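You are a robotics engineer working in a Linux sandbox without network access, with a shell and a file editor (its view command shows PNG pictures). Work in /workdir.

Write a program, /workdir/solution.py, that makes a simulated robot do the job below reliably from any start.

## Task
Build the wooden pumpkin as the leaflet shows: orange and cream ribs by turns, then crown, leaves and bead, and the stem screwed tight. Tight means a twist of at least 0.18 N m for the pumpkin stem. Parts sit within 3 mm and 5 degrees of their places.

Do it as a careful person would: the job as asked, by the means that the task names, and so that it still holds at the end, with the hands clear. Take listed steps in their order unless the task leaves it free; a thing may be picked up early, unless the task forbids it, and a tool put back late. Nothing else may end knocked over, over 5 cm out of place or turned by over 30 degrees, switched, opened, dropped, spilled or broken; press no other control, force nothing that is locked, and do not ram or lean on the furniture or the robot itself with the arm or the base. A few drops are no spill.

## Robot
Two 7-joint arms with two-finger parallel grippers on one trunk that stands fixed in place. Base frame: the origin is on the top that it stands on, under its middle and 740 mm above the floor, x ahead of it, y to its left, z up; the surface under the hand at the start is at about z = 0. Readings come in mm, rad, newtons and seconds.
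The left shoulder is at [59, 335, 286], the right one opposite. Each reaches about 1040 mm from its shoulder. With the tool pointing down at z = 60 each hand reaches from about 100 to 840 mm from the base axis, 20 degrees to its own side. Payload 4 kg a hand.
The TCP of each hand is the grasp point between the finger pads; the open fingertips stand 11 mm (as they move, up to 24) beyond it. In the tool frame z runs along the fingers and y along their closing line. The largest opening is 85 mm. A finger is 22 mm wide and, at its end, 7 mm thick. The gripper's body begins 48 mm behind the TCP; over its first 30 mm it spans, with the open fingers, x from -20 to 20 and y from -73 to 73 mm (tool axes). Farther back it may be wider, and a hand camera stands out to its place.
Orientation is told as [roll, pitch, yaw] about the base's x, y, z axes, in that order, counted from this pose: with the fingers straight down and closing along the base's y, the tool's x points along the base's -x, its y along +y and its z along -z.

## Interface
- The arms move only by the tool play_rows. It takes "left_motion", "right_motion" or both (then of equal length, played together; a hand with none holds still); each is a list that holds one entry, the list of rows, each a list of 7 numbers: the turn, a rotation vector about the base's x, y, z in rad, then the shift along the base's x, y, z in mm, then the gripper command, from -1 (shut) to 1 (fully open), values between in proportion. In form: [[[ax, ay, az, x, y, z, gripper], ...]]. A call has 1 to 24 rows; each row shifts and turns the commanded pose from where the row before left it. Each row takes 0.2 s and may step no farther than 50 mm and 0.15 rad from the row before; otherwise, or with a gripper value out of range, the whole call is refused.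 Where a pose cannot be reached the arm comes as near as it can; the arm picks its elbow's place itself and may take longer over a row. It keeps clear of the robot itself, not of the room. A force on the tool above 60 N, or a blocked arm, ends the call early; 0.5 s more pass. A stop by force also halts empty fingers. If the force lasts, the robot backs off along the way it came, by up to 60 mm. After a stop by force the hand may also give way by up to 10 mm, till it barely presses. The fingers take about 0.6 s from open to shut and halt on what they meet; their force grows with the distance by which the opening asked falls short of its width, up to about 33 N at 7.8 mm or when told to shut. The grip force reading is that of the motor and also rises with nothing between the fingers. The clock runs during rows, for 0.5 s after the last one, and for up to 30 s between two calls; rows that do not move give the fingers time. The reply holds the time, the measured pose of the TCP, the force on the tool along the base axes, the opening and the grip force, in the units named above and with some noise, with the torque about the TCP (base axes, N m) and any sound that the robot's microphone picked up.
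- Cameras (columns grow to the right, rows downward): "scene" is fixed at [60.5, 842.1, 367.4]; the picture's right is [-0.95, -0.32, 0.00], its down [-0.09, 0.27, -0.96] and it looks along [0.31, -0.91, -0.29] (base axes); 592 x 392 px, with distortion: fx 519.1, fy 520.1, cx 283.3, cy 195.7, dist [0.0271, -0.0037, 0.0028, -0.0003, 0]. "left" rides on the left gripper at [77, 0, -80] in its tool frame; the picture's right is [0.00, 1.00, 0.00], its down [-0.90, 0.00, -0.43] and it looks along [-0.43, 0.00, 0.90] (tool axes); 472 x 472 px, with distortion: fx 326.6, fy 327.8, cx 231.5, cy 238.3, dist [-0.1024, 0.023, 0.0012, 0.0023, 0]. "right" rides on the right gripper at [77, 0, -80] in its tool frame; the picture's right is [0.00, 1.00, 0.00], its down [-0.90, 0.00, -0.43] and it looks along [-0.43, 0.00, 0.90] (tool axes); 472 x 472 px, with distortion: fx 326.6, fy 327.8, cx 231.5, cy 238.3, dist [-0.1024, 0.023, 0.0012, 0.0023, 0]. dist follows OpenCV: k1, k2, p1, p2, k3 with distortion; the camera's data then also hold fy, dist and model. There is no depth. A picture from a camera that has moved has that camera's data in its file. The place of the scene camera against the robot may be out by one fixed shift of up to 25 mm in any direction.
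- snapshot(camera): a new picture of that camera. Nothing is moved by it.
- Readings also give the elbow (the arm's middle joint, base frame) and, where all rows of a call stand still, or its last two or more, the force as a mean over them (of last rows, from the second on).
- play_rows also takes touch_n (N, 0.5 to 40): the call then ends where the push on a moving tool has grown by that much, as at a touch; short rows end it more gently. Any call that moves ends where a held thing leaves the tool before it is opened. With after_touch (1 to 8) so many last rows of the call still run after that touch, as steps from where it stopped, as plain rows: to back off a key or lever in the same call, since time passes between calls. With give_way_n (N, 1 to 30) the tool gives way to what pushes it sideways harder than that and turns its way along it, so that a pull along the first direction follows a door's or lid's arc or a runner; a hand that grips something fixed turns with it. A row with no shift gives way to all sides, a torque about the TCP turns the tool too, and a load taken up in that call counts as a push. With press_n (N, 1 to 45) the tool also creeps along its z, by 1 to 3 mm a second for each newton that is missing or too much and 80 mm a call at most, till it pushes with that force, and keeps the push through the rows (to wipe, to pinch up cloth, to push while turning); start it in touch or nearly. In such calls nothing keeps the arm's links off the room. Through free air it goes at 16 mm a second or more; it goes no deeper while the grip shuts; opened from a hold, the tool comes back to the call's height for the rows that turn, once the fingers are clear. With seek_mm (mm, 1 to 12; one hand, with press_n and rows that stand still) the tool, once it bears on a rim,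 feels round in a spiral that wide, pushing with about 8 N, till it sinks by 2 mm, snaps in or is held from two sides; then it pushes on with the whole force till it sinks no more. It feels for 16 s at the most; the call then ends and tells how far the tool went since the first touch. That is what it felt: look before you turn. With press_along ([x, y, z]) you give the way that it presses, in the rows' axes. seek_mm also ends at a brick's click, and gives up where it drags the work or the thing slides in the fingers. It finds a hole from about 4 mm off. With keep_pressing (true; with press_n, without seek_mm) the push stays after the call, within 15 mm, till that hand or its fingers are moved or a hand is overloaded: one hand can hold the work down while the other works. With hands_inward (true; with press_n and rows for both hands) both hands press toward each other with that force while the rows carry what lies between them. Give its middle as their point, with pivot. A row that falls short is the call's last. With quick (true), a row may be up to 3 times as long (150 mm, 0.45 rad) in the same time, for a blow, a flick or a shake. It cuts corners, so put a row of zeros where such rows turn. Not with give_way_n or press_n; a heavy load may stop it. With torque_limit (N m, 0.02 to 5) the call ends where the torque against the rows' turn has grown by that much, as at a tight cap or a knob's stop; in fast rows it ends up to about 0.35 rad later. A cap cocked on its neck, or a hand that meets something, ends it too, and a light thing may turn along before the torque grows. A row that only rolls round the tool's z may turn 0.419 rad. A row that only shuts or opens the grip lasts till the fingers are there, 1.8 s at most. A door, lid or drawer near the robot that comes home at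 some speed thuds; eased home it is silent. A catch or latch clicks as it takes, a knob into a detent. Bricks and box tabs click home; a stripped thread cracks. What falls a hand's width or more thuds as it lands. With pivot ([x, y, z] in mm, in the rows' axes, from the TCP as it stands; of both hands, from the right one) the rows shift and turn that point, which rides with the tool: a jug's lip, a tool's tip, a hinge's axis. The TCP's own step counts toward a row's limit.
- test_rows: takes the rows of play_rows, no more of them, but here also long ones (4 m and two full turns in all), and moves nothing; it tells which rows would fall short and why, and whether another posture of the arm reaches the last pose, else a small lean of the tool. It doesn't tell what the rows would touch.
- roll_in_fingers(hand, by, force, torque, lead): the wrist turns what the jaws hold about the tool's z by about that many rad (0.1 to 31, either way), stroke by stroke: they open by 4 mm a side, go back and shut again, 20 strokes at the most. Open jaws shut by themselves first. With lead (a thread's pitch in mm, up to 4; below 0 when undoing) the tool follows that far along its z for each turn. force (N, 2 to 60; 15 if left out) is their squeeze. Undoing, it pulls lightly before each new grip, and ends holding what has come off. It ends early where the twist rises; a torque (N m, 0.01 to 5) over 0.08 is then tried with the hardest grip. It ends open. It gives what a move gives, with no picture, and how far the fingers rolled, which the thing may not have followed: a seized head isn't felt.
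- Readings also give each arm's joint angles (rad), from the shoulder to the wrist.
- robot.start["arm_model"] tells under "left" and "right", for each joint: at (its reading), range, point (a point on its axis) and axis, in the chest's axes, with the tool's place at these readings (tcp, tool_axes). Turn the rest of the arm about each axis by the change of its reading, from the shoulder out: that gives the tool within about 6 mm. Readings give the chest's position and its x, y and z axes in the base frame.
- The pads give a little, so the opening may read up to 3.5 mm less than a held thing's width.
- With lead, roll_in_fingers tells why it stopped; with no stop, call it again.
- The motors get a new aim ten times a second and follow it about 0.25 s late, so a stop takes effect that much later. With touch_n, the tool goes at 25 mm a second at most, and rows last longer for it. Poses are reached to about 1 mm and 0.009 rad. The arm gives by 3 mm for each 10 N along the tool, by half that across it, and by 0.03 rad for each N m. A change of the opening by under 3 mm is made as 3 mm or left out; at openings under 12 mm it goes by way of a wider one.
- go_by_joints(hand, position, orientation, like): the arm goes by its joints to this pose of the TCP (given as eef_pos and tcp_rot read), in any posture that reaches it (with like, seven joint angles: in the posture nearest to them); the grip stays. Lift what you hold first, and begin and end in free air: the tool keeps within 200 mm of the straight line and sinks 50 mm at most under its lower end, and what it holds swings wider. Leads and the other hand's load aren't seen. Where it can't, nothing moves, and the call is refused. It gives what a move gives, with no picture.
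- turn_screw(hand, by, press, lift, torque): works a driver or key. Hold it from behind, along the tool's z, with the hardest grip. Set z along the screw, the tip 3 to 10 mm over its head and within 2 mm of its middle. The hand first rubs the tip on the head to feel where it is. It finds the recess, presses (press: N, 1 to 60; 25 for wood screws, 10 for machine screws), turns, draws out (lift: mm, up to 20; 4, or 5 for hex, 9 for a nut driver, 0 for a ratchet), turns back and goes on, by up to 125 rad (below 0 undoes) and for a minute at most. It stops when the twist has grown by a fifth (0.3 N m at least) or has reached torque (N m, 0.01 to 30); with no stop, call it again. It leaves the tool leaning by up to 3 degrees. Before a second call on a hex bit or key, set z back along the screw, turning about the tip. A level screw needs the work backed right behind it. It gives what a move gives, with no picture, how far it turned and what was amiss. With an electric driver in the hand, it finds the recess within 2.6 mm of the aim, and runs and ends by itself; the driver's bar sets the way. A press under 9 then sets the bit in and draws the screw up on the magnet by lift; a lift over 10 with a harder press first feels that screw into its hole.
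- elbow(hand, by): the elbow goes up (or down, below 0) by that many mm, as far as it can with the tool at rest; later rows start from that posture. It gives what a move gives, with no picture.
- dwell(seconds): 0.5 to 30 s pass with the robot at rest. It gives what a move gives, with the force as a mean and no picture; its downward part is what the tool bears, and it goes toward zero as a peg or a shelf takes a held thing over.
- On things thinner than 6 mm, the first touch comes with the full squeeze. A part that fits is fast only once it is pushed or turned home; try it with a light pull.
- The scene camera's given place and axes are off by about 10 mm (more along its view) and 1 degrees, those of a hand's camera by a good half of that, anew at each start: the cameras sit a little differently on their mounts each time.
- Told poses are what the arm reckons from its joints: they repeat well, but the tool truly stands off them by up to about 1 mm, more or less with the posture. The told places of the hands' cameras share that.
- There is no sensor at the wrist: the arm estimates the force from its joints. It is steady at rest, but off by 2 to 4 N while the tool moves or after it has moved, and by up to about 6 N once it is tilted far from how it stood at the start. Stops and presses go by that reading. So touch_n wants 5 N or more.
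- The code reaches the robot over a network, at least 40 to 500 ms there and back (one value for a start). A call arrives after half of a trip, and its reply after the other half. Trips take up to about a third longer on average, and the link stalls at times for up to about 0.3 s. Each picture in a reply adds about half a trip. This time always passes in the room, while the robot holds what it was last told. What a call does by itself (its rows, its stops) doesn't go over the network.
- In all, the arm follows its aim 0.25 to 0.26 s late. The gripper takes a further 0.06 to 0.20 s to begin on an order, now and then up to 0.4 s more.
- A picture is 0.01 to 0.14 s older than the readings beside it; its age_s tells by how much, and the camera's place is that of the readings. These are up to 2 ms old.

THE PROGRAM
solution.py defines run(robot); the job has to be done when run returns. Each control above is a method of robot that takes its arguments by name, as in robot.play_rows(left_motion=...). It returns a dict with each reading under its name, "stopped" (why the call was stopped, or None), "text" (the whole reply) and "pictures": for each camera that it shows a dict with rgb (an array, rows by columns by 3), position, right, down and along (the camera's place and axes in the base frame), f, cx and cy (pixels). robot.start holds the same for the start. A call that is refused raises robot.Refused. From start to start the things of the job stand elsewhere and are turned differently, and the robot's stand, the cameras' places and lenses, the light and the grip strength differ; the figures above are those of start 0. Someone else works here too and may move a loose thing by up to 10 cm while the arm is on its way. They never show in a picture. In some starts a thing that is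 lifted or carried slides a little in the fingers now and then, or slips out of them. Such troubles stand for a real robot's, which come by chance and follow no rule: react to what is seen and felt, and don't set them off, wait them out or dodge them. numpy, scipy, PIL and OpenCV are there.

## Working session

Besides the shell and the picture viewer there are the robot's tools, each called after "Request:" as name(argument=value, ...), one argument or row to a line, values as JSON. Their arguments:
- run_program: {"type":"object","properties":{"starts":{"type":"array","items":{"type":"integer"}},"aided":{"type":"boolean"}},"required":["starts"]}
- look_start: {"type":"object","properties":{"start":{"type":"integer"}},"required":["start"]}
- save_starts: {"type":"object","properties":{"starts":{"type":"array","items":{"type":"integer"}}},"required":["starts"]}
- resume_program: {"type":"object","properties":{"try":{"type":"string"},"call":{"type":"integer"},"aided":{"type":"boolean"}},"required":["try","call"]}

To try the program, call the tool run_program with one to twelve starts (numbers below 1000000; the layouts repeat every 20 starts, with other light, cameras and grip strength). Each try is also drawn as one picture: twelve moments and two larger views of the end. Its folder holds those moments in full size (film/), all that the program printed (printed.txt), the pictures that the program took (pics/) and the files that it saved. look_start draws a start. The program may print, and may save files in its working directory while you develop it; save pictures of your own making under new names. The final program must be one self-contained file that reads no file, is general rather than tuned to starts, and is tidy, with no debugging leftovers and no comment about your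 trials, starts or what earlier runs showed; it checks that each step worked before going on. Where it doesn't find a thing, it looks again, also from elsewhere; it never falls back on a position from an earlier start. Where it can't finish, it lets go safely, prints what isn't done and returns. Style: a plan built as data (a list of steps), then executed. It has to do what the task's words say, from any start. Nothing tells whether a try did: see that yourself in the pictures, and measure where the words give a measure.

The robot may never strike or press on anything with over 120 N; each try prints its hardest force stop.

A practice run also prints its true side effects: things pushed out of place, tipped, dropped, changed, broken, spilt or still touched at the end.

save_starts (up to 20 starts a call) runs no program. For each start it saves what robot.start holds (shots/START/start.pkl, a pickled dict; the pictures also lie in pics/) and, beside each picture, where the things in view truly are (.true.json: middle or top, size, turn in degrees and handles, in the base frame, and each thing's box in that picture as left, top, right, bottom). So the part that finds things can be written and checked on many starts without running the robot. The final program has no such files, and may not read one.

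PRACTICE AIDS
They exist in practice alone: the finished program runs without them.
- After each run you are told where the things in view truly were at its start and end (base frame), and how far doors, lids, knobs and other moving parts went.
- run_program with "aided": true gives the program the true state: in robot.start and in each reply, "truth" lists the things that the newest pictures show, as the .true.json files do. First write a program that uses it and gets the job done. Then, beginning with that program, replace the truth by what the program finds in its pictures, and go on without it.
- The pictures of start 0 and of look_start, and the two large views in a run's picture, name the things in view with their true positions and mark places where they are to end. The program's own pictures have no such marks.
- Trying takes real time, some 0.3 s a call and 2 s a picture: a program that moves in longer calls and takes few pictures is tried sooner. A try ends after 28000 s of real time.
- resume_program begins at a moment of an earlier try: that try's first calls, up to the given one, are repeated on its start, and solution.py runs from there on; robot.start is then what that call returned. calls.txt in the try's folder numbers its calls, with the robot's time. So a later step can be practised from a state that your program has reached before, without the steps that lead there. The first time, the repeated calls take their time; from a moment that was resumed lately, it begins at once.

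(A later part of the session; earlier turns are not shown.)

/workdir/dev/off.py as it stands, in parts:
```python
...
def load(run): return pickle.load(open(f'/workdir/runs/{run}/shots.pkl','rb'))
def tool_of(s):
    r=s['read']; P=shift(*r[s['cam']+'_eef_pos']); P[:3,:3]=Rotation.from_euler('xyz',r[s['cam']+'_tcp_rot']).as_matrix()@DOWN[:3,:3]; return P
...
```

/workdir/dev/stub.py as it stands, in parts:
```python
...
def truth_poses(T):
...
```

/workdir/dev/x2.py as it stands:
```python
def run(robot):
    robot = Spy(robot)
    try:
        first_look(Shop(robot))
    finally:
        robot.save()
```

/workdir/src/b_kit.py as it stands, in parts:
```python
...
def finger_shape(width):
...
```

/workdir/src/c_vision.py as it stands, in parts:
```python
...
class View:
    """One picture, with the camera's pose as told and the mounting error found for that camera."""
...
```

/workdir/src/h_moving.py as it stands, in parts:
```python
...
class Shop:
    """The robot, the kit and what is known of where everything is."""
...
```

Request:
run_program(
  starts=[101,104,105,106,109,110,111,112,114,116,118,119],
  aided=true,
)

```text
start 101: the program ran to its end; ended at 56 s after 36 calls; force stops 0; side effects: none; picture: runs/019_start101/film.png
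truly, at the start (base frame, mm): pumpkin base middle [180.0, 53.0, 92.0], turned -30.0 degrees; orange rib middle [216.0, 282.0, 69.0], turned -90.0 degrees; orange rib middle [258.0, 282.0, 69.0], turned -90.0 degrees; orange rib middle [300.0, 282.0, 69.0], turned -90.0 degrees; orange rib middle [342.0, 282.0, 69.0], turned -90.0 degrees; orange rib middle [384.0, 282.0, 69.0], turned -90.0 degrees; cream rib middle [216.0, -183.0, 69.0], turned 90.0 degrees; cream rib middle [258.0, -183.0, 69.0], turned 90.0 degrees; cream rib middle [300.0, -183.0, 69.0], turned 90.0 degrees; cream rib middle [342.0, -183.0, 69.0], turned 90.0 degrees; cream rib middle [384.0, -183.0, 69.0], turned 90.0 degrees; crown disc middle [102.0, 429.0, 6.0], turned 179.0 degrees; large leaf middle [350.0, 590.0, 4.0], turned 121.0 degrees; small leaf middle [214.0, -399.0, 4.0], turned -179.0 degrees; wooden bead middle [241.0, -295.0, 7.0], turned -46.0 degrees; pumpkin stem middle [396.0, -471.0, 12.0], turned 49.0 degrees
truly, at the end (base frame, mm): pumpkin base middle [180.0, 53.0, 92.0], turned -30.0 degrees; orange rib middle [216.0, 282.0, 69.0], turned -90.0 degrees; orange rib middle [258.0, 282.0, 69.0], turned -90.0 degrees; orange rib middle [300.0, 282.0, 69.0], turned -90.0 degrees; orange rib middle [342.0, 282.0, 69.0], turned -90.0 degrees; orange rib middle [384.0, 282.0, 69.0], turned -90.0 degrees; cream rib middle [216.0, -183.0, 69.0], turned 90.0 degrees; cream rib middle [258.0, -183.0, 69.0], turned 90.0 degrees; cream rib middle [300.0, -183.0, 69.0], turned 90.0 degrees; cream rib middle [342.0, -183.0, 69.0], turned 90.0 degrees; cream rib middle [384.0, -183.0, 69.0], turned 90.0 degrees; crown disc middle [102.0, 429.0, 6.0], turned 179.0 degrees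; large leaf middle [350.0, 590.0, 4.0], turned 121.0 degrees; small leaf middle [214.0, -399.0, 4.0], turned -179.0 degrees; wooden bead middle [241.0, -295.0, 7.0], turned -46.0 degrees; pumpkin stem middle [396.0, -471.0, 12.0], turned 49.0 degrees

start 104: the program ran to its end; ended at 63 s after 36 calls; force stops 0; side effects: none; picture: runs/019_start104/film.png
truly, at the start (base frame, mm): pumpkin base middle [183.0, 16.0, 92.0], turned -127.0 degrees; orange rib middle [166.0, 232.0, 69.0], turned -90.0 degrees; orange rib middle [208.0, 232.0, 69.0], turned -90.0 degrees; orange rib middle [250.0, 232.0, 69.0], turned -90.0 degrees; orange rib middle [292.0, 232.0, 69.0], turned -90.0 degrees; orange rib middle [334.0, 232.0, 69.0], turned -90.0 degrees; cream rib middle [166.0, -233.0, 69.0], turned 90.0 degrees; cream rib middle [208.0, -233.0, 69.0], turned 90.0 degrees; cream rib middle [250.0, -233.0, 69.0], turned 90.0 degrees; cream rib middle [292.0, -233.0, 69.0], turned 90.0 degrees; cream rib middle [334.0, -233.0, 69.0], turned 90.0 degrees; crown disc middle [68.0, 477.0, 6.0], turned 143.0 degrees; large leaf middle [409.0, 397.0, 4.0], turned 100.0 degrees; small leaf middle [191.0, -358.0, 4.0], turned 79.0 degrees; wooden bead middle [247.0, -390.0, 7.0], turned -179.0 degrees; pumpkin stem middle [342.0, -374.0, 12.0], turned 14.0 degrees
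truly, at the end (base frame, mm): pumpkin base middle [183.0, 16.0, 92.0], turned -127.0 degrees; orange rib middle [166.0, 232.0, 69.0], turned -90.0 degrees; orange rib middle [208.0, 232.0, 69.0], turned -90.0 degrees; orange rib middle [250.0, 232.0, 69.0], turned -90.0 degrees; orange rib middle [292.0, 232.0, 69.0], turned -90.0 degrees; orange rib middle [334.0, 232.0, 69.0], turned -90.0 degrees; cream rib middle [166.0, -233.0, 69.0], turned 90.0 degrees; cream rib middle [208.0, -233.0, 69.0], turned 90.0 degrees; cream rib middle [250.0, -233.0, 69.0], turned 90.0 degrees; cream rib middle [292.0, -233.0, 69.0], turned 90.0 degrees; cream rib middle [334.0, -233.0, 69.0], turned 90.0 degrees; crown disc middle [68.0, 477.0, 6.0], turned 143.0 degrees; large leaf middle [409.0, 397.0, 4.0], turned 100.0 degrees; small leaf middle [191.0, -358.0, 4.0], turned 79.0 degrees; wooden bead middle [247.0, -390.0, 7.0], turned -179.0 degrees; pumpkin stem middle [342.0, -374.0, 12.0], turned 14.0 degrees

start 105: the program ran to its end; ended at 73 s after 36 calls; force stops 0; side effects: none; picture: runs/019_start105/film.png
truly, at the start (base frame, mm): pumpkin base middle [318.0, 281.0, 92.0], turned -7.0 degrees; orange rib middle [166.0, 532.0, 69.0], turned -90.0 degrees; orange rib middle [208.0, 532.0, 69.0], turned -90.0 degrees; orange rib middle [250.0, 532.0, 69.0], turned -90.0 degrees; orange rib middle [292.0, 532.0, 69.0], turned -90.0 degrees; orange rib middle [334.0, 532.0, 69.0], turned -90.0 degrees; cream rib middle [166.0, 67.0, 69.0], turned 90.0 degrees; cream rib middle [208.0, 67.0, 69.0], turned 90.0 degrees; cream rib middle [250.0, 67.0, 69.0], turned 90.0 degrees; cream rib middle [292.0, 67.0, 69.0], turned 90.0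 degrees; cream rib middle [334.0, 67.0, 69.0], turned 90.0 degrees; crown disc middle [198.0, 718.0, 6.0], turned 34.0 degrees; large leaf middle [346.0, 840.0, 4.0], turned -7.0 degrees; small leaf middle [102.0, 38.0, 4.0], turned 98.0 degrees; wooden bead middle [206.0, -123.0, 7.0], turned 172.0 degrees; pumpkin stem middle [232.0, -195.0, 12.0], turned 23.0 degrees
truly, at the end (base frame, mm): pumpkin base middle [318.0, 281.0, 92.0], turned -7.0 degrees; orange rib middle [166.0, 532.0, 69.0], turned -90.0 degrees; orange rib middle [208.0, 532.0, 69.0], turned -90.0 degrees; orange rib middle [250.0, 532.0, 69.0], turned -90.0 degrees; orange rib middle [292.0, 532.0, 69.0], turned -90.0 degrees; orange rib middle [334.0, 532.0, 69.0], turned -90.0 degrees; cream rib middle [166.0, 67.0, 69.0], turned 90.0 degrees; cream rib middle [208.0, 67.0, 69.0], turned 90.0 degrees; cream rib middle [250.0, 67.0, 69.0], turned 90.0 degrees; cream rib middle [292.0, 67.0, 69.0], turned 90.0 degrees; cream rib middle [334.0, 67.0, 69.0], turned 90.0 degrees; crown disc middle [198.0, 718.0, 6.0], turned 34.0 degrees; large leaf middle [346.0, 840.0, 4.0], turned -7.0 degrees; small leaf middle [102.0, 38.0, 4.0], turned 98.0 degrees; wooden bead middle [206.0, -123.0, 7.0], turned 172.0 degrees; pumpkin stem middle [232.0, -195.0, 12.0], turned 23.0 degrees

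start 106: the program ran to its end; ended at 57 s after 36 calls; force stops 0; side effects: none; picture: runs/019_start106/film.png
truly, at the start (base frame, mm): pumpkin base middle [377.0, -98.0, 92.0], turned -37.0 degrees; orange rib middle [167.0, -134.0, 69.0], turned 0.0 degrees; orange rib middle [167.0, -92.0, 69.0], turned 0.0 degrees; orange rib middle [167.0, -50.0, 69.0], turned 0.0 degrees; orange rib middle [167.0, -8.0, 69.0], turned 0.0 degrees; orange rib middle [167.0, 34.0, 69.0], turned 0.0 degrees; cream rib middle [633.0, -134.0, 69.0], turned 180.0 degrees; cream rib middle [633.0, -92.0, 69.0], turned 180.0 degrees; cream rib middle [633.0, -50.0, 69.0], turned 180.0 degrees; cream rib middle [633.0, -8.0, 69.0], turned 180.0 degrees; cream rib middle [633.0, 34.0, 69.0], turned 180.0 degrees; crown disc middle [109.0, 168.0, 6.0], turned 111.0 degrees; large leaf middle [1.0, -114.0, 4.0], turned -166.0 degrees; small leaf middle [813.0, -240.0, 4.0], turned 142.0 degrees; wooden bead middle [757.0, 72.0, 7.0], turned -78.0 degrees; pumpkin stem middle [892.0, -31.0, 12.0], turned -38.0 degrees
truly, at the end (base frame, mm): pumpkin base middle [377.0, -98.0, 92.0], turned -37.0 degrees; orange rib middle [167.0, -134.0, 69.0], turned 0.0 degrees; orange rib middle [167.0, -92.0, 69.0], turned 0.0 degrees; orange rib middle [167.0, -50.0, 69.0], turned 0.0 degrees; orange rib middle [167.0, -8.0, 69.0], turned 0.0 degrees; orange rib middle [167.0, 34.0, 69.0], turned 0.0 degrees; cream rib middle [633.0, -134.0, 69.0], turned 180.0 degrees; cream rib middle [633.0, -92.0, 69.0], turned 180.0 degrees; cream rib middle [633.0, -50.0, 69.0], turned 180.0 degrees; cream rib middle [633.0, -8.0, 69.0], turned 180.0 degrees; cream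 rib middle [633.0, 34.0, 69.0], turned 180.0 degrees; crown disc middle [109.0, 168.0, 6.0], turned 111.0 degrees; large leaf middle [1.0, -114.0, 4.0], turned -166.0 degrees; small leaf middle [813.0, -240.0, 4.0], turned 142.0 degrees; wooden bead middle [757.0, 72.0, 7.0], turned -78.0 degrees; pumpkin stem middle [892.0, -31.0, 12.0], turned -38.0 degrees

start 109: the program ran to its end; ended at 72 s after 36 calls; force stops 0; side effects: none; picture: runs/019_start109/film.png
truly, at the start (base frame, mm): pumpkin base middle [217.0, 350.0, 92.0], turned -42.0 degrees; orange rib middle [216.0, 532.0, 69.0], turned -90.0 degrees; orange rib middle [258.0, 532.0, 69.0], turned -90.0 degrees; orange rib middle [300.0, 532.0, 69.0], turned -90.0 degrees; orange rib middle [342.0, 532.0, 69.0], turned -90.0 degrees; orange rib middle [384.0, 532.0, 69.0], turned -90.0 degrees; cream rib middle [216.0, 67.0, 69.0], turned 90.0 degrees; cream rib middle [258.0, 67.0, 69.0], turned 90.0 degrees; cream rib middle [300.0, 67.0, 69.0], turned 90.0 degrees; cream rib middle [342.0, 67.0, 69.0], turned 90.0 degrees; cream rib middle [384.0, 67.0, 69.0], turned 90.0 degrees; crown disc middle [90.0, 570.0, 6.0], turned 99.0 degrees; large leaf middle [228.0, 668.0, 4.0], turned 93.0 degrees; wooden bead middle [432.0, 115.0, 7.0], turned 33.0 degrees; pumpkin stem middle [191.0, -114.0, 12.0], turned -176.0 degrees; leaflet middle [577.0, 261.0, 133.0], turned -94.0 degrees
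truly, at the end (base frame, mm): pumpkin base middle [217.0, 350.0, 92.0], turned -42.0 degrees; orange rib middle [216.0, 532.0, 69.0], turned -90.0 degrees; orange rib middle [258.0, 532.0, 69.0], turned -90.0 degrees; orange rib middle [300.0, 532.0, 69.0], turned -90.0 degrees; orange rib middle [342.0, 532.0, 69.0], turned -90.0 degrees; orange rib middle [384.0, 532.0, 69.0], turned -90.0 degrees; cream rib middle [216.0, 67.0, 69.0], turned 90.0 degrees; cream rib middle [258.0, 67.0, 69.0], turned 90.0 degrees; cream rib middle [300.0, 67.0, 69.0], turned 90.0 degrees; cream rib middle [342.0, 67.0, 69.0], turned 90.0 degrees; cream rib middle [384.0, 67.0, 69.0], turned 90.0 degrees; crown disc middle [90.0, 570.0, 6.0], turned 99.0 degrees; large leaf middle [228.0, 668.0, 4.0], turned 93.0 degrees; small leaf middle [92.0, 109.0, 4.0], turned -101.0 degrees; wooden bead middle [432.0, 115.0, 7.0], turned 33.0 degrees; pumpkin stem middle [191.0, -114.0, 12.0], turned -176.0 degrees

start 110: the program ran to its end; ended at 67 s after 36 calls; force stops 0; side effects: none; picture: runs/019_start110/film.png
truly, at the start (base frame, mm): pumpkin base middle [377.0, 270.0, 92.0], turned 102.0 degrees; orange rib middle [494.0, 471.0, 69.0], turned -135.0 degrees; orange rib middle [524.0, 442.0, 69.0], turned -135.0 degrees; orange rib middle [553.0, 412.0, 69.0], turned -135.0 degrees; orange rib middle [583.0, 382.0, 69.0], turned -135.0 degrees; orange rib middle [613.0, 353.0, 69.0], turned -135.0 degrees; cream rib middle [165.0, 142.0, 69.0], turned 45.0 degrees; cream rib middle [195.0, 113.0, 69.0], turned 45.0 degrees; cream rib middle [224.0, 83.0, 69.0], turned 45.0 degrees; cream rib middle [254.0, 53.0, 69.0], turned 45.0 degrees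; cream rib middle [284.0, 24.0, 69.0], turned 45.0 degrees; crown disc middle [416.0, 595.0, 6.0], turned 125.0 degrees; large leaf middle [711.0, 507.0, 4.0], turned -121.0 degrees; small leaf middle [78.0, 62.0, 4.0], turned -15.0 degrees; leaflet middle [592.0, 67.0, 133.0], turned -139.0 degrees
truly, at the end (base frame, mm): pumpkin base middle [377.0, 270.0, 92.0], turned 102.0 degrees; orange rib middle [494.0, 471.0, 69.0], turned -135.0 degrees; orange rib middle [524.0, 442.0, 69.0], turned -135.0 degrees; orange rib middle [553.0, 412.0, 69.0], turned -135.0 degrees; orange rib middle [583.0, 382.0, 69.0], turned -135.0 degrees; orange rib middle [613.0, 353.0, 69.0], turned -135.0 degrees; cream rib middle [165.0, 142.0, 69.0], turned 45.0 degrees; cream rib middle [195.0, 113.0, 69.0], turned 45.0 degrees; cream rib middle [224.0, 83.0, 69.0], turned 45.0 degrees; cream rib middle [254.0, 53.0, 69.0], turned 45.0 degrees; cream rib middle [284.0, 24.0, 69.0], turned 45.0 degrees; crown disc middle [416.0, 595.0, 6.0], turned 125.0 degrees; large leaf middle [711.0, 507.0, 4.0], turned -121.0 degrees; small leaf middle [78.0, 62.0, 4.0], turned -15.0 degrees; wooden bead middle [170.0, -31.0, 7.0], turned 41.0 degrees; pumpkin stem middle [115.0, -102.0, 12.0], turned 86.0 degrees

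start 111: the program ran to its end; ended at 63 s after 36 calls; force stops 0; side effects: none; picture: runs/019_start111/film.png
truly, at the start (base frame, mm): pumpkin base middle [176.0, 59.0, 92.0], turned 177.0 degrees; orange rib middle [216.0, 282.0, 69.0], turned -90.0 degrees; orange rib middle [258.0, 282.0, 69.0], turned -90.0 degrees; orange rib middle [300.0, 282.0, 69.0], turned -90.0 degrees; orange rib middle [342.0, 282.0, 69.0], turned -90.0 degrees; orange rib middle [384.0, 282.0, 69.0], turned -90.0 degrees; cream rib middle [216.0, -183.0, 69.0], turned 90.0 degrees; cream rib middle [258.0, -183.0, 69.0], turned 90.0 degrees; cream rib middle [300.0, -183.0, 69.0], turned 90.0 degrees; cream rib middle [342.0, -183.0, 69.0], turned 90.0 degrees; cream rib middle [384.0, -183.0, 69.0], turned 90.0 degrees; crown disc middle [226.0, 459.0, 6.0], turned 160.0 degrees; large leaf middle [451.0, 450.0, 4.0], turned -175.0 degrees; small leaf middle [213.0, -307.0, 4.0], turned 165.0 degrees; wooden bead middle [353.0, -296.0, 7.0], turned 67.0 degrees; pumpkin stem middle [348.0, -374.0, 12.0], turned -108.0 degrees
truly, at the end (base frame, mm): pumpkin base middle [176.0, 59.0, 92.0], turned 177.0 degrees; orange rib middle [216.0, 282.0, 69.0], turned -90.0 degrees; orange rib middle [258.0, 282.0, 69.0], turned -90.0 degrees; orange rib middle [300.0, 282.0, 69.0], turned -90.0 degrees; orange rib middle [342.0, 282.0, 69.0], turned -90.0 degrees; orange rib middle [384.0, 282.0, 69.0], turned -90.0 degrees; cream rib middle [216.0, -183.0, 69.0], turned 90.0 degrees; cream rib middle [258.0, -183.0, 69.0], turned 90.0 degrees; cream rib middle [300.0, -183.0, 69.0], turned 90.0 degrees; cream rib middle [342.0, -183.0, 69.0], turned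 90.0 degrees; cream rib middle [384.0, -183.0, 69.0], turned 90.0 degrees; crown disc middle [226.0, 459.0, 6.0], turned 160.0 degrees; large leaf middle [451.0, 450.0, 4.0], turned -175.0 degrees; small leaf middle [213.0, -307.0, 4.0], turned 165.0 degrees; wooden bead middle [353.0, -296.0, 7.0], turned 67.0 degrees; pumpkin stem middle [348.0, -374.0, 12.0], turned -108.0 degrees

start 112: the program ran to its end; ended at 81 s after 36 calls; force stops 0; side effects: none; picture: runs/019_start112/film.png
truly, at the start (base frame, mm): pumpkin base middle [315.0, -209.0, 92.0], turned -56.0 degrees; orange rib middle [216.0, 82.0, 69.0], turned -90.0 degrees; orange rib middle [258.0, 82.0, 69.0], turned -90.0 degrees; orange rib middle [300.0, 82.0, 69.0], turned -90.0 degrees; orange rib middle [342.0, 82.0, 69.0], turned -90.0 degrees; orange rib middle [384.0, 82.0, 69.0], turned -90.0 degrees; cream rib middle [216.0, -383.0, 69.0], turned 90.0 degrees; cream rib middle [258.0, -383.0, 69.0], turned 90.0 degrees; cream rib middle [300.0, -383.0, 69.0], turned 90.0 degrees; cream rib middle [342.0, -383.0, 69.0], turned 90.0 degrees; cream rib middle [384.0, -383.0, 69.0], turned 90.0 degrees; crown disc middle [410.0, 218.0, 6.0], turned 104.0 degrees; large leaf middle [255.0, 385.0, 4.0], turned 122.0 degrees; small leaf middle [231.0, -676.0, 4.0], turned -66.0 degrees; wooden bead middle [423.0, -464.0, 7.0], turned 127.0 degrees; pumpkin stem middle [397.0, -707.0, 12.0], turned -124.0 degrees
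truly, at the end (base frame, mm): pumpkin base middle [315.0, -209.0, 92.0], turned -56.0 degrees; orange rib middle [216.0, 82.0, 69.0], turned -90.0 degrees; orange rib middle [258.0, 82.0, 69.0], turned -90.0 degrees; orange rib middle [300.0, 82.0, 69.0], turned -90.0 degrees; orange rib middle [342.0, 82.0, 69.0], turned -90.0 degrees; orange rib middle [384.0, 82.0, 69.0], turned -90.0 degrees; cream rib middle [216.0, -383.0, 69.0], turned 90.0 degrees; cream rib middle [258.0, -383.0, 69.0], turned 90.0 degrees; cream rib middle [300.0, -383.0, 69.0], turned 90.0 degrees; cream rib middle [342.0, -383.0, 69.0], turned 90.0 degrees; cream rib middle [384.0, -383.0, 69.0], turned 90.0 degrees; crown disc middle [410.0, 218.0, 6.0], turned 104.0 degrees; large leaf middle [255.0, 385.0, 4.0], turned 122.0 degrees; small leaf middle [231.0, -676.0, 4.0], turned -66.0 degrees; wooden bead middle [423.0, -464.0, 7.0], turned 127.0 degrees; pumpkin stem middle [397.0, -707.0, 12.0], turned -124.0 degrees

start 114: the program ran to its end; ended at 68 s after 36 calls; force stops 0; side effects: none; picture: runs/019_start114/film.png
truly, at the start (base frame, mm): pumpkin base middle [236.0, 42.0, 92.0], turned -177.0 degrees; orange rib middle [216.0, 282.0, 69.0], turned -90.0 degrees; orange rib middle [258.0, 282.0, 69.0], turned -90.0 degrees; orange rib middle [300.0, 282.0, 69.0], turned -90.0 degrees; orange rib middle [342.0, 282.0, 69.0], turned -90.0 degrees; orange rib middle [384.0, 282.0, 69.0], turned -90.0 degrees; cream rib middle [216.0, -183.0, 69.0], turned 90.0 degrees; cream rib middle [258.0, -183.0, 69.0], turned 90.0 degrees; cream rib middle [300.0, -183.0, 69.0], turned 90.0 degrees; cream rib middle [342.0, -183.0, 69.0], turned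 90.0 degrees; cream rib middle [384.0, -183.0, 69.0], turned 90.0 degrees; crown disc middle [317.0, 169.0, 6.0], turned -96.0 degrees; large leaf middle [338.0, 463.0, 4.0], turned 65.0 degrees; wooden bead middle [400.0, -327.0, 7.0], turned -114.0 degrees; pumpkin stem middle [232.0, -443.0, 12.0], turned 112.0 degrees; leaflet middle [578.0, 129.0, 133.0], turned -102.0 degrees
truly, at the end (base frame, mm): pumpkin base middle [236.0, 42.0, 92.0], turned -177.0 degrees; orange rib middle [216.0, 282.0, 69.0], turned -90.0 degrees; orange rib middle [258.0, 282.0, 69.0], turned -90.0 degrees; orange rib middle [300.0, 282.0, 69.0], turned -90.0 degrees; orange rib middle [342.0, 282.0, 69.0], turned -90.0 degrees; orange rib middle [384.0, 282.0, 69.0], turned -90.0 degrees; cream rib middle [216.0, -183.0, 69.0], turned 90.0 degrees; cream rib middle [258.0, -183.0, 69.0], turned 90.0 degrees; cream rib middle [300.0, -183.0, 69.0], turned 90.0 degrees; cream rib middle [342.0, -183.0, 69.0], turned 90.0 degrees; cream rib middle [384.0, -183.0, 69.0], turned 90.0 degrees; crown disc middle [317.0, 169.0, 6.0], turned -96.0 degrees; large leaf middle [338.0, 463.0, 4.0], turned 65.0 degrees; small leaf middle [198.0, -289.0, 4.0], turned 25.0 degrees; wooden bead middle [400.0, -327.0, 7.0], turned -114.0 degrees; pumpkin stem middle [232.0, -443.0, 12.0], turned 112.0 degrees

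start 116: the program ran to its end; ended at 77 s after 36 calls; force stops 0; side effects: none; picture: runs/019_start116/film.png
truly, at the start (base frame, mm): pumpkin base middle [254.0, 230.0, 92.0], turned 14.0 degrees; orange rib middle [216.0, 532.0, 69.0], turned -90.0 degrees; orange rib middle [258.0, 532.0, 69.0], turned -90.0 degrees; orange rib middle [300.0, 532.0, 69.0], turned -90.0 degrees; orange rib middle [342.0, 532.0, 69.0], turned -90.0 degrees; orange rib middle [384.0, 532.0, 69.0], turned -90.0 degrees; cream rib middle [216.0, 67.0, 69.0], turned 90.0 degrees; cream rib middle [258.0, 67.0, 69.0], turned 90.0 degrees; cream rib middle [300.0, 67.0, 69.0], turned 90.0 degrees; cream rib middle [342.0, 67.0, 69.0], turned 90.0 degrees; cream rib middle [384.0, 67.0, 69.0], turned 90.0 degrees; crown disc middle [92.0, 677.0, 6.0], turned -180.0 degrees; large leaf middle [406.0, 710.0, 4.0], turned 14.0 degrees; small leaf middle [83.0, -178.0, 4.0], turned -8.0 degrees; wooden bead middle [238.0, -48.0, 7.0], turned 161.0 degrees; pumpkin stem middle [301.0, -248.0, 12.0], turned 52.0 degrees
truly, at the end (base frame, mm): pumpkin base middle [254.0, 230.0, 92.0], turned 14.0 degrees; orange rib middle [216.0, 532.0, 69.0], turned -90.0 degrees; orange rib middle [258.0, 532.0, 69.0], turned -90.0 degrees; orange rib middle [300.0, 532.0, 69.0], turned -90.0 degrees; orange rib middle [342.0, 532.0, 69.0], turned -90.0 degrees; orange rib middle [384.0, 532.0, 69.0], turned -90.0 degrees; cream rib middle [216.0, 67.0, 69.0], turned 90.0 degrees; cream rib middle [258.0, 67.0, 69.0], turned 90.0 degrees; cream rib middle [300.0, 67.0, 69.0], turned 90.0 degrees; cream rib middle [342.0, 67.0, 69.0], turned 90.0 degrees; cream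 rib middle [384.0, 67.0, 69.0], turned 90.0 degrees; crown disc middle [92.0, 677.0, 6.0], turned -180.0 degrees; large leaf middle [406.0, 710.0, 4.0], turned 14.0 degrees; small leaf middle [83.0, -178.0, 4.0], turned -8.0 degrees; wooden bead middle [238.0, -48.0, 7.0], turned 161.0 degrees; pumpkin stem middle [301.0, -248.0, 12.0], turned 52.0 degrees

start 118: the program ran to its end; ended at 68 s after 36 calls; force stops 0; side effects: none; picture: runs/019_start118/film.png
truly, at the start (base frame, mm): pumpkin base middle [372.0, 262.0, 92.0], turned 150.0 degrees; orange rib middle [494.0, 471.0, 69.0], turned -135.0 degrees; orange rib middle [524.0, 442.0, 69.0], turned -135.0 degrees; orange rib middle [553.0, 412.0, 69.0], turned -135.0 degrees; orange rib middle [583.0, 382.0, 69.0], turned -135.0 degrees; orange rib middle [613.0, 353.0, 69.0], turned -135.0 degrees; cream rib middle [165.0, 142.0, 69.0], turned 45.0 degrees; cream rib middle [195.0, 113.0, 69.0], turned 45.0 degrees; cream rib middle [224.0, 83.0, 69.0], turned 45.0 degrees; cream rib middle [254.0, 53.0, 69.0], turned 45.0 degrees; cream rib middle [284.0, 24.0, 69.0], turned 45.0 degrees; crown disc middle [458.0, 596.0, 6.0], turned -93.0 degrees; large leaf middle [724.0, 694.0, 4.0], turned 145.0 degrees; small leaf middle [42.0, 138.0, 4.0], turned 19.0 degrees; wooden bead middle [105.0, 35.0, 7.0], turned -35.0 degrees; pumpkin stem middle [148.0, -138.0, 12.0], turned 171.0 degrees
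truly, at the end (base frame, mm): pumpkin base middle [372.0, 262.0, 92.0], turned 150.0 degrees; orange rib middle [494.0, 471.0, 69.0], turned -135.0 degrees; orange rib middle [524.0, 442.0, 69.0], turned -135.0 degrees; orange rib middle [553.0, 412.0, 69.0], turned -135.0 degrees; orange rib middle [583.0, 382.0, 69.0], turned -135.0 degrees; orange rib middle [613.0, 353.0, 69.0], turned -135.0 degrees; cream rib middle [165.0, 142.0, 69.0], turned 45.0 degrees; cream rib middle [195.0, 113.0, 69.0], turned 45.0 degrees; cream rib middle [224.0, 83.0, 69.0], turned 45.0 degrees; cream rib middle [254.0, 53.0, 69.0], turned 45.0 degrees; cream rib middle [284.0, 24.0, 69.0], turned 45.0 degrees; crown disc middle [458.0, 596.0, 6.0], turned -93.0 degrees; small leaf middle [42.0, 138.0, 4.0], turned 19.0 degrees; wooden bead middle [105.0, 35.0, 7.0], turned -35.0 degrees; pumpkin stem middle [148.0, -138.0, 12.0], turned 171.0 degrees

start 119: the program ran to its end; ended at 68 s after 36 calls; force stops 0; side effects: none; picture: runs/019_start119/film.png
truly, at the start (base frame, mm): pumpkin base middle [473.0, -16.0, 92.0], turned 165.0 degrees; orange rib middle [167.0, -134.0, 69.0], turned 0.0 degrees; orange rib middle [167.0, -92.0, 69.0], turned 0.0 degrees; orange rib middle [167.0, -50.0, 69.0], turned 0.0 degrees; orange rib middle [167.0, -8.0, 69.0], turned 0.0 degrees; orange rib middle [167.0, 34.0, 69.0], turned 0.0 degrees; cream rib middle [633.0, -134.0, 69.0], turned 180.0 degrees; cream rib middle [633.0, -92.0, 69.0], turned 180.0 degrees; cream rib middle [633.0, -50.0, 69.0], turned 180.0 degrees; cream rib middle [633.0, -8.0, 69.0], turned 180.0 degrees; cream rib middle [633.0, 34.0, 69.0], turned 180.0 degrees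; crown disc middle [-84.0, -207.0, 6.0], turned 64.0 degrees; large leaf middle [37.0, -114.0, 4.0], turned 91.0 degrees; small leaf middle [873.0, -139.0, 4.0], turned -162.0 degrees; wooden bead middle [789.0, -82.0, 7.0], turned 126.0 degrees; pumpkin stem middle [783.0, 41.0, 12.0], turned -65.0 degrees
truly, at the end (base frame, mm): pumpkin base middle [473.0, -16.0, 92.0], turned 165.0 degrees; orange rib middle [167.0, -134.0, 69.0], turned 0.0 degrees; orange rib middle [167.0, -92.0, 69.0], turned 0.0 degrees; orange rib middle [167.0, -50.0, 69.0], turned 0.0 degrees; orange rib middle [167.0, -8.0, 69.0], turned 0.0 degrees; orange rib middle [167.0, 34.0, 69.0], turned 0.0 degrees; cream rib middle [633.0, -134.0, 69.0], turned 180.0 degrees; cream rib middle [633.0, -92.0, 69.0], turned 180.0 degrees; cream rib middle [633.0, -50.0, 69.0], turned 180.0 degrees; cream rib middle [633.0, -8.0, 69.0], turned 180.0 degrees; cream rib middle [633.0, 34.0, 69.0], turned 180.0 degrees; crown disc middle [-84.0, -207.0, 6.0], turned 64.0 degrees; large leaf middle [37.0, -114.0, 4.0], turned 91.0 degrees; small leaf middle [873.0, -139.0, 4.0], turned -162.0 degrees; wooden bead middle [789.0, -82.0, 7.0], turned 126.0 degrees; pumpkin stem middle [783.0, 41.0, 12.0], turned -65.0 degrees
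```

```bash
cd /workdir
cat > dev/data.py <<'E'
exec(open('/workdir/dev/off.py').read())
RUNS=[f'019_start{s}' for s in (101,104,105,106,109,110,111,112,114,116,118,119)]+['014_start0','014_start2','014_start3','014_start8','015_start7','018_start13','009_start15','011_start17']
TRUTHS=pickle.load(open('/workdir/dev/truths.pkl','rb'))
class FakeRobot:
    Refused=KeyError; n=0; last={'time':0}
    def __init__(s,d): s.start=d
def survey_of(run):
    S=load(run); d=dict(S[0]['read']); d['pictures']={s['cam']:s['pic'] for s in S[:3]}
    shop=Shop(FakeRobot(d))
    P=truth_poses(TRUTHS[int(run.split('start')[1])%20])
    views=[View(s['pic'],np.eye(4),[(finger_shape(85),tool_of(s))]) for s in S[3:13]]
    for v,s in zip(views,S[3:13]): v.side=s['cam']
    return shop,views,P
E
python - <<'E'
import glob,pickle,json
T={}
for s in range(20):
    th={}
    for c in ['scene','left','right']:
        for t in json.load(open(f'/workdir/shots/{s}/pics/000_{c}.true.json'))['things']: th[(t['name'],tuple(t['centre'])) if 'rib' in t['name'] else t['name']]=t
    T[s]=th
for f in sorted(glob.glob('/workdir/runs/*/shots.pkl')):
    r=f.split('/')[-2]; s=int(r.split('start')[1])%20
    if r[:3] in('013','016','017'): continue
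    try: S=pickle.load(open(f,'rb'))
    except Exception: continue
    for sh in S[:25]:
        for t in (sh.get('truth') or []):
            if 'rib' not in t['name']: T[s].setdefault(t['name'],t)
            elif t['foot_top_z'][0]==5: T[s].setdefault((t['name'],tuple(t['centre'])),t)
pickle.dump({s:list(t.values()) for s,t in T.items()},open('/workdir/dev/truths.pkl','wb'))
print({s:len(t) for s,t in T.items()}); print({s:[n for n in ('leaflet','large leaf','small leaf','wooden bead','pumpkin stem','crown disc') if n not in t] for s,t in T.items() if len(t)!=17})
E
OMP_NUM_THREADS=1 timeout 550 python dev/c1.py
```

```text
{0: 17, 1: 17, 2: 17, 3: 16, 4: 16, 5: 16, 6: 16, 7: 16, 8: 16, 9: 17, 10: 17, 11: 21, 12: 17, 13: 17, 14: 17, 15: 17, 16: 17, 17: 16, 18: 17, 19: 16}
{3: ['leaflet'], 4: ['leaflet'], 5: ['leaflet'], 6: ['leaflet'], 7: ['leaflet'], 8: ['leaflet'], 11: ['leaflet'], 17: ['leaflet'], 19: ['leaflet']}
019_start101 left [-0.1  -0.12] bright 129 139 144 142 130 
019_start101 right [-0.13 -0.11] bright 122 138 136 128 125 
019_start104 left [-0.09 -0.12] bright 130 138 143 133 127 
019_start104 right [-0.09 -0.14] bright 121 141 133 125 128 
019_start105 left [-0.1  -0.05] bright 131 122 134 125 120 
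019_start105 right [-0.12 -0.06] bright 111 122 119 111 105 
019_start106 left [-0.1  -0.09] bright 127 114 117 128 123 
019_start106 right [-0.11 -0.1 ] bright 184 185 190 163 167 
019_start109 left [-0.17 -0.02] bright 108 121 119 118 117 
019_start109 right [-0.13 -0.04] bright 129 117 127 122 125 
019_start110 left [-0.18 -0.05] bright 131 130 124 113 116 
019_start110 right [-0.1  -0.08] bright 125 120 128 123 123 
019_start111 left [-0.08 -0.1 ] bright 113 127 119 119 111 
019_start111 right [-0.13 -0.09] bright 120 133 125 127 126 
019_start112 left [-0.06 -0.16] bright 99 113 110 120 105 
019_start112 right [-0.06 -0.16] bright 96 113 114 108 103 
019_start114 left [-0.17 -0.09] bright 103 110 114 104 113 
019_start114 right [-0.08 -0.15] bright 108 112 110 100 104 
019_start116 left [-0.09 -0.15] bright 139 150 159 138 123 
019_start116 right [-0.09 -0.14] bright 164 156 174 178 163 
019_start118 left [-0.13 -0.08] bright 119 109 120 110 98 
019_start118 right [-0.12 -0.07] bright 104 106 100 106 107 
019_start119 left [-0.12 -0.11] bright 115 98 116 111 107 
019_start119 right [-0.04 -0.18] bright 129 133 138 126 129 
014_start0 left [-0.04 -0.18] bright 127 123 131 115 125 
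014_start0 right [-0.03 -0.18] bright 128 119 125 125 115 
014_start2 left [-0.08 -0.14] bright 111 132 111 119 126 
014_start2 right [-0.03 -0.17] bright 92 97 100 94 98 
014_start3 left [-0.06 -0.13] bright 105 100 100 107 98 
014_start3 right [-0.04 -0.14] bright 94 93 99 104 107 
014_start8 left [-0.13 -0.1 ] bright 97 111 110 103 111 
014_start8 right [-0.1  -0.13] bright 104 109 112 108 101 
015_start7 left [-0.07 -0.11] bright 98 116 121 118 130 
015_start7 right [-0.07 -0.12] bright 133 134 132 123 119 
018_start13 left [-0.14 -0.03] bright 108 99 119 103 108 
018_start13 right [-0.13 -0.01] bright 112 137 144 128 130 
009_start15 left [-0.1  -0.11] bright 95 101 98 97 93 
009_start15 right [-0.1  -0.11] bright 99 114 112 115 104 
011_start17 left [-0.13 -0.07] bright 123 124 125 122 113 
011_start17 right [-0.09 -0.1 ] bright 103 106 110 104 112 
table        98216 view medians q5/50/95 [-0.01 -0.01  0.   -0.    0.01  0.01 -0.01  0.    0.01]  pixels q20/80 [-0.02  0.   -0.    0.02 -0.12  0.1 ]
leaflet      4494 view medians q5/50/95 [0.1  0.12 0.13 0.03 0.05 0.07 0.2  0.46 0.55]  pixels q20/80 [ 0.11  0.16 -0.02  0.06  0.07  0.52]
crown        5867 view medians q5/50/95 [ 0.24  0.29  0.36 -0.21 -0.08 -0.02 -0.72 -0.25 -0.01]  pixels q20/80 [ 0.25  0.35 -0.2  -0.04 -0.56 -0.07]
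large leaf   4147 view medians q5/50/95 [-0.06 -0.04 -0.02 -0.19 -0.15 -0.11 -0.53 -0.33 -0.14]  pixels q20/80 [-0.06 -0.03 -0.18 -0.12 -0.45 -0.19]
rack         8856 view medians q5/50/95 [ 0.21  0.26  0.34 -0.26 -0.2  -0.15 -0.61 -0.28  0.2 ]  pixels q20/80 [ 0.22  0.29 -0.24 -0.16 -0.5   0.14]
orange rib   36587 view medians q5/50/95 [ 0.3   0.66  0.88 -0.73 -0.46 -0.19 -1.1  -0.6  -0.24]  pixels q20/80 [ 0.36  0.78 -0.64 -0.24 -0.97 -0.34]
base         12112 view medians q5/50/95 [ 0.26  0.32  0.37 -0.21 -0.12 -0.04 -0.72 -0.51 -0.27]  pixels q20/80 [ 0.28  0.36 -0.19 -0.06 -0.83 -0.32]
cream rib    50449 view medians q5/50/95 [ 0.11  0.17  0.26 -0.22 -0.08 -0.02 -0.54 -0.07  0.31]  pixels q20/80 [ 0.15  0.22 -0.15 -0.03 -0.37  0.23]
bead         7580 view medians q5/50/95 [ 0.09  0.22  0.24 -0.17 -0.14 -0.08 -0.28  0.06  0.26]  pixels q20/80 [ 0.13  0.24 -0.18 -0.08 -0.3   0.25]
small leaf   6605 view medians q5/50/95 [ 0.22  0.31  0.34 -0.77 -0.62 -0.38 -0.2   0.06  0.21]  pixels q20/80 [ 0.26  0.34 -0.72 -0.46 -0.1   0.16]
stem         7521 view medians q5/50/95 [ 0.2   0.3   0.34 -0.17 -0.11 -0.02 -0.97 -0.75 -0.39]  pixels q20/80 [ 0.22  0.34 -0.16 -0.04 -0.91 -0.55]
```

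```bash
cd /workdir; ls; wc -l src/*.py dev/*.py
```

```text
dev
mont.py
pics
runs
shots
solution.py
src
start0
tab.py
   216 src/a_geometry.py
    87 src/b_kit.py
   147 src/c_vision.py
   209 src/e_arm.py
    65 src/f_grasps.py
    89 src/g_hand.py
   143 src/h_moving.py
   134 src/i_watching.py
   139 src/j_handling.py
   158 src/k_fitting.py
     3 dev/_state.py
    36 dev/c1.py
    13 dev/data.py
    17 dev/e1.py
    20 dev/e10.py
    51 dev/e11.py
    28 dev/e2.py
    25 dev/e3.py
    31 dev/e4.py
    23 dev/e5.py
    22 dev/e6.py
    25 dev/e7.py
    31 dev/e8.py
    18 dev/e9.py
    21 dev/geo.py
    11 dev/k1.py
    25 dev/k2.py
     5 dev/k3.py
    30 dev/k4.py
    10 dev/k5.py
    22 dev/k6.py
    21 dev/layouts.py
    43 dev/lib0.py
    14 dev/m1.py
    15 dev/m10.py
     8 dev/m11.py
    29 dev/m12.py
    16 dev/m13.py
    21 dev/m14.py
    43 dev/m15.py
    15 dev/m16.py
    43 dev/m17.py
    32 dev/m18.py
    30 dev/m2.py
    13 dev/m20.py
    24 dev/m21.py
     9 dev/m22.py
     9 dev/m23.py
    19 dev/m3.py
     8 dev/m4.py
     8 dev/m5.py
    37 dev/m6.py
    21 dev/m7.py
    43 dev/m8.py
     8 dev/m9.py
    40 dev/mock.py
     9 dev/mont.py
    31 dev/off.py
    47 dev/spy.py
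     8 dev/state.py
    46 dev/stub.py
     6 dev/v1.py
    52 dev/w1.py
    12 dev/x1.py
     7 dev/x2.py
  2641 total
```

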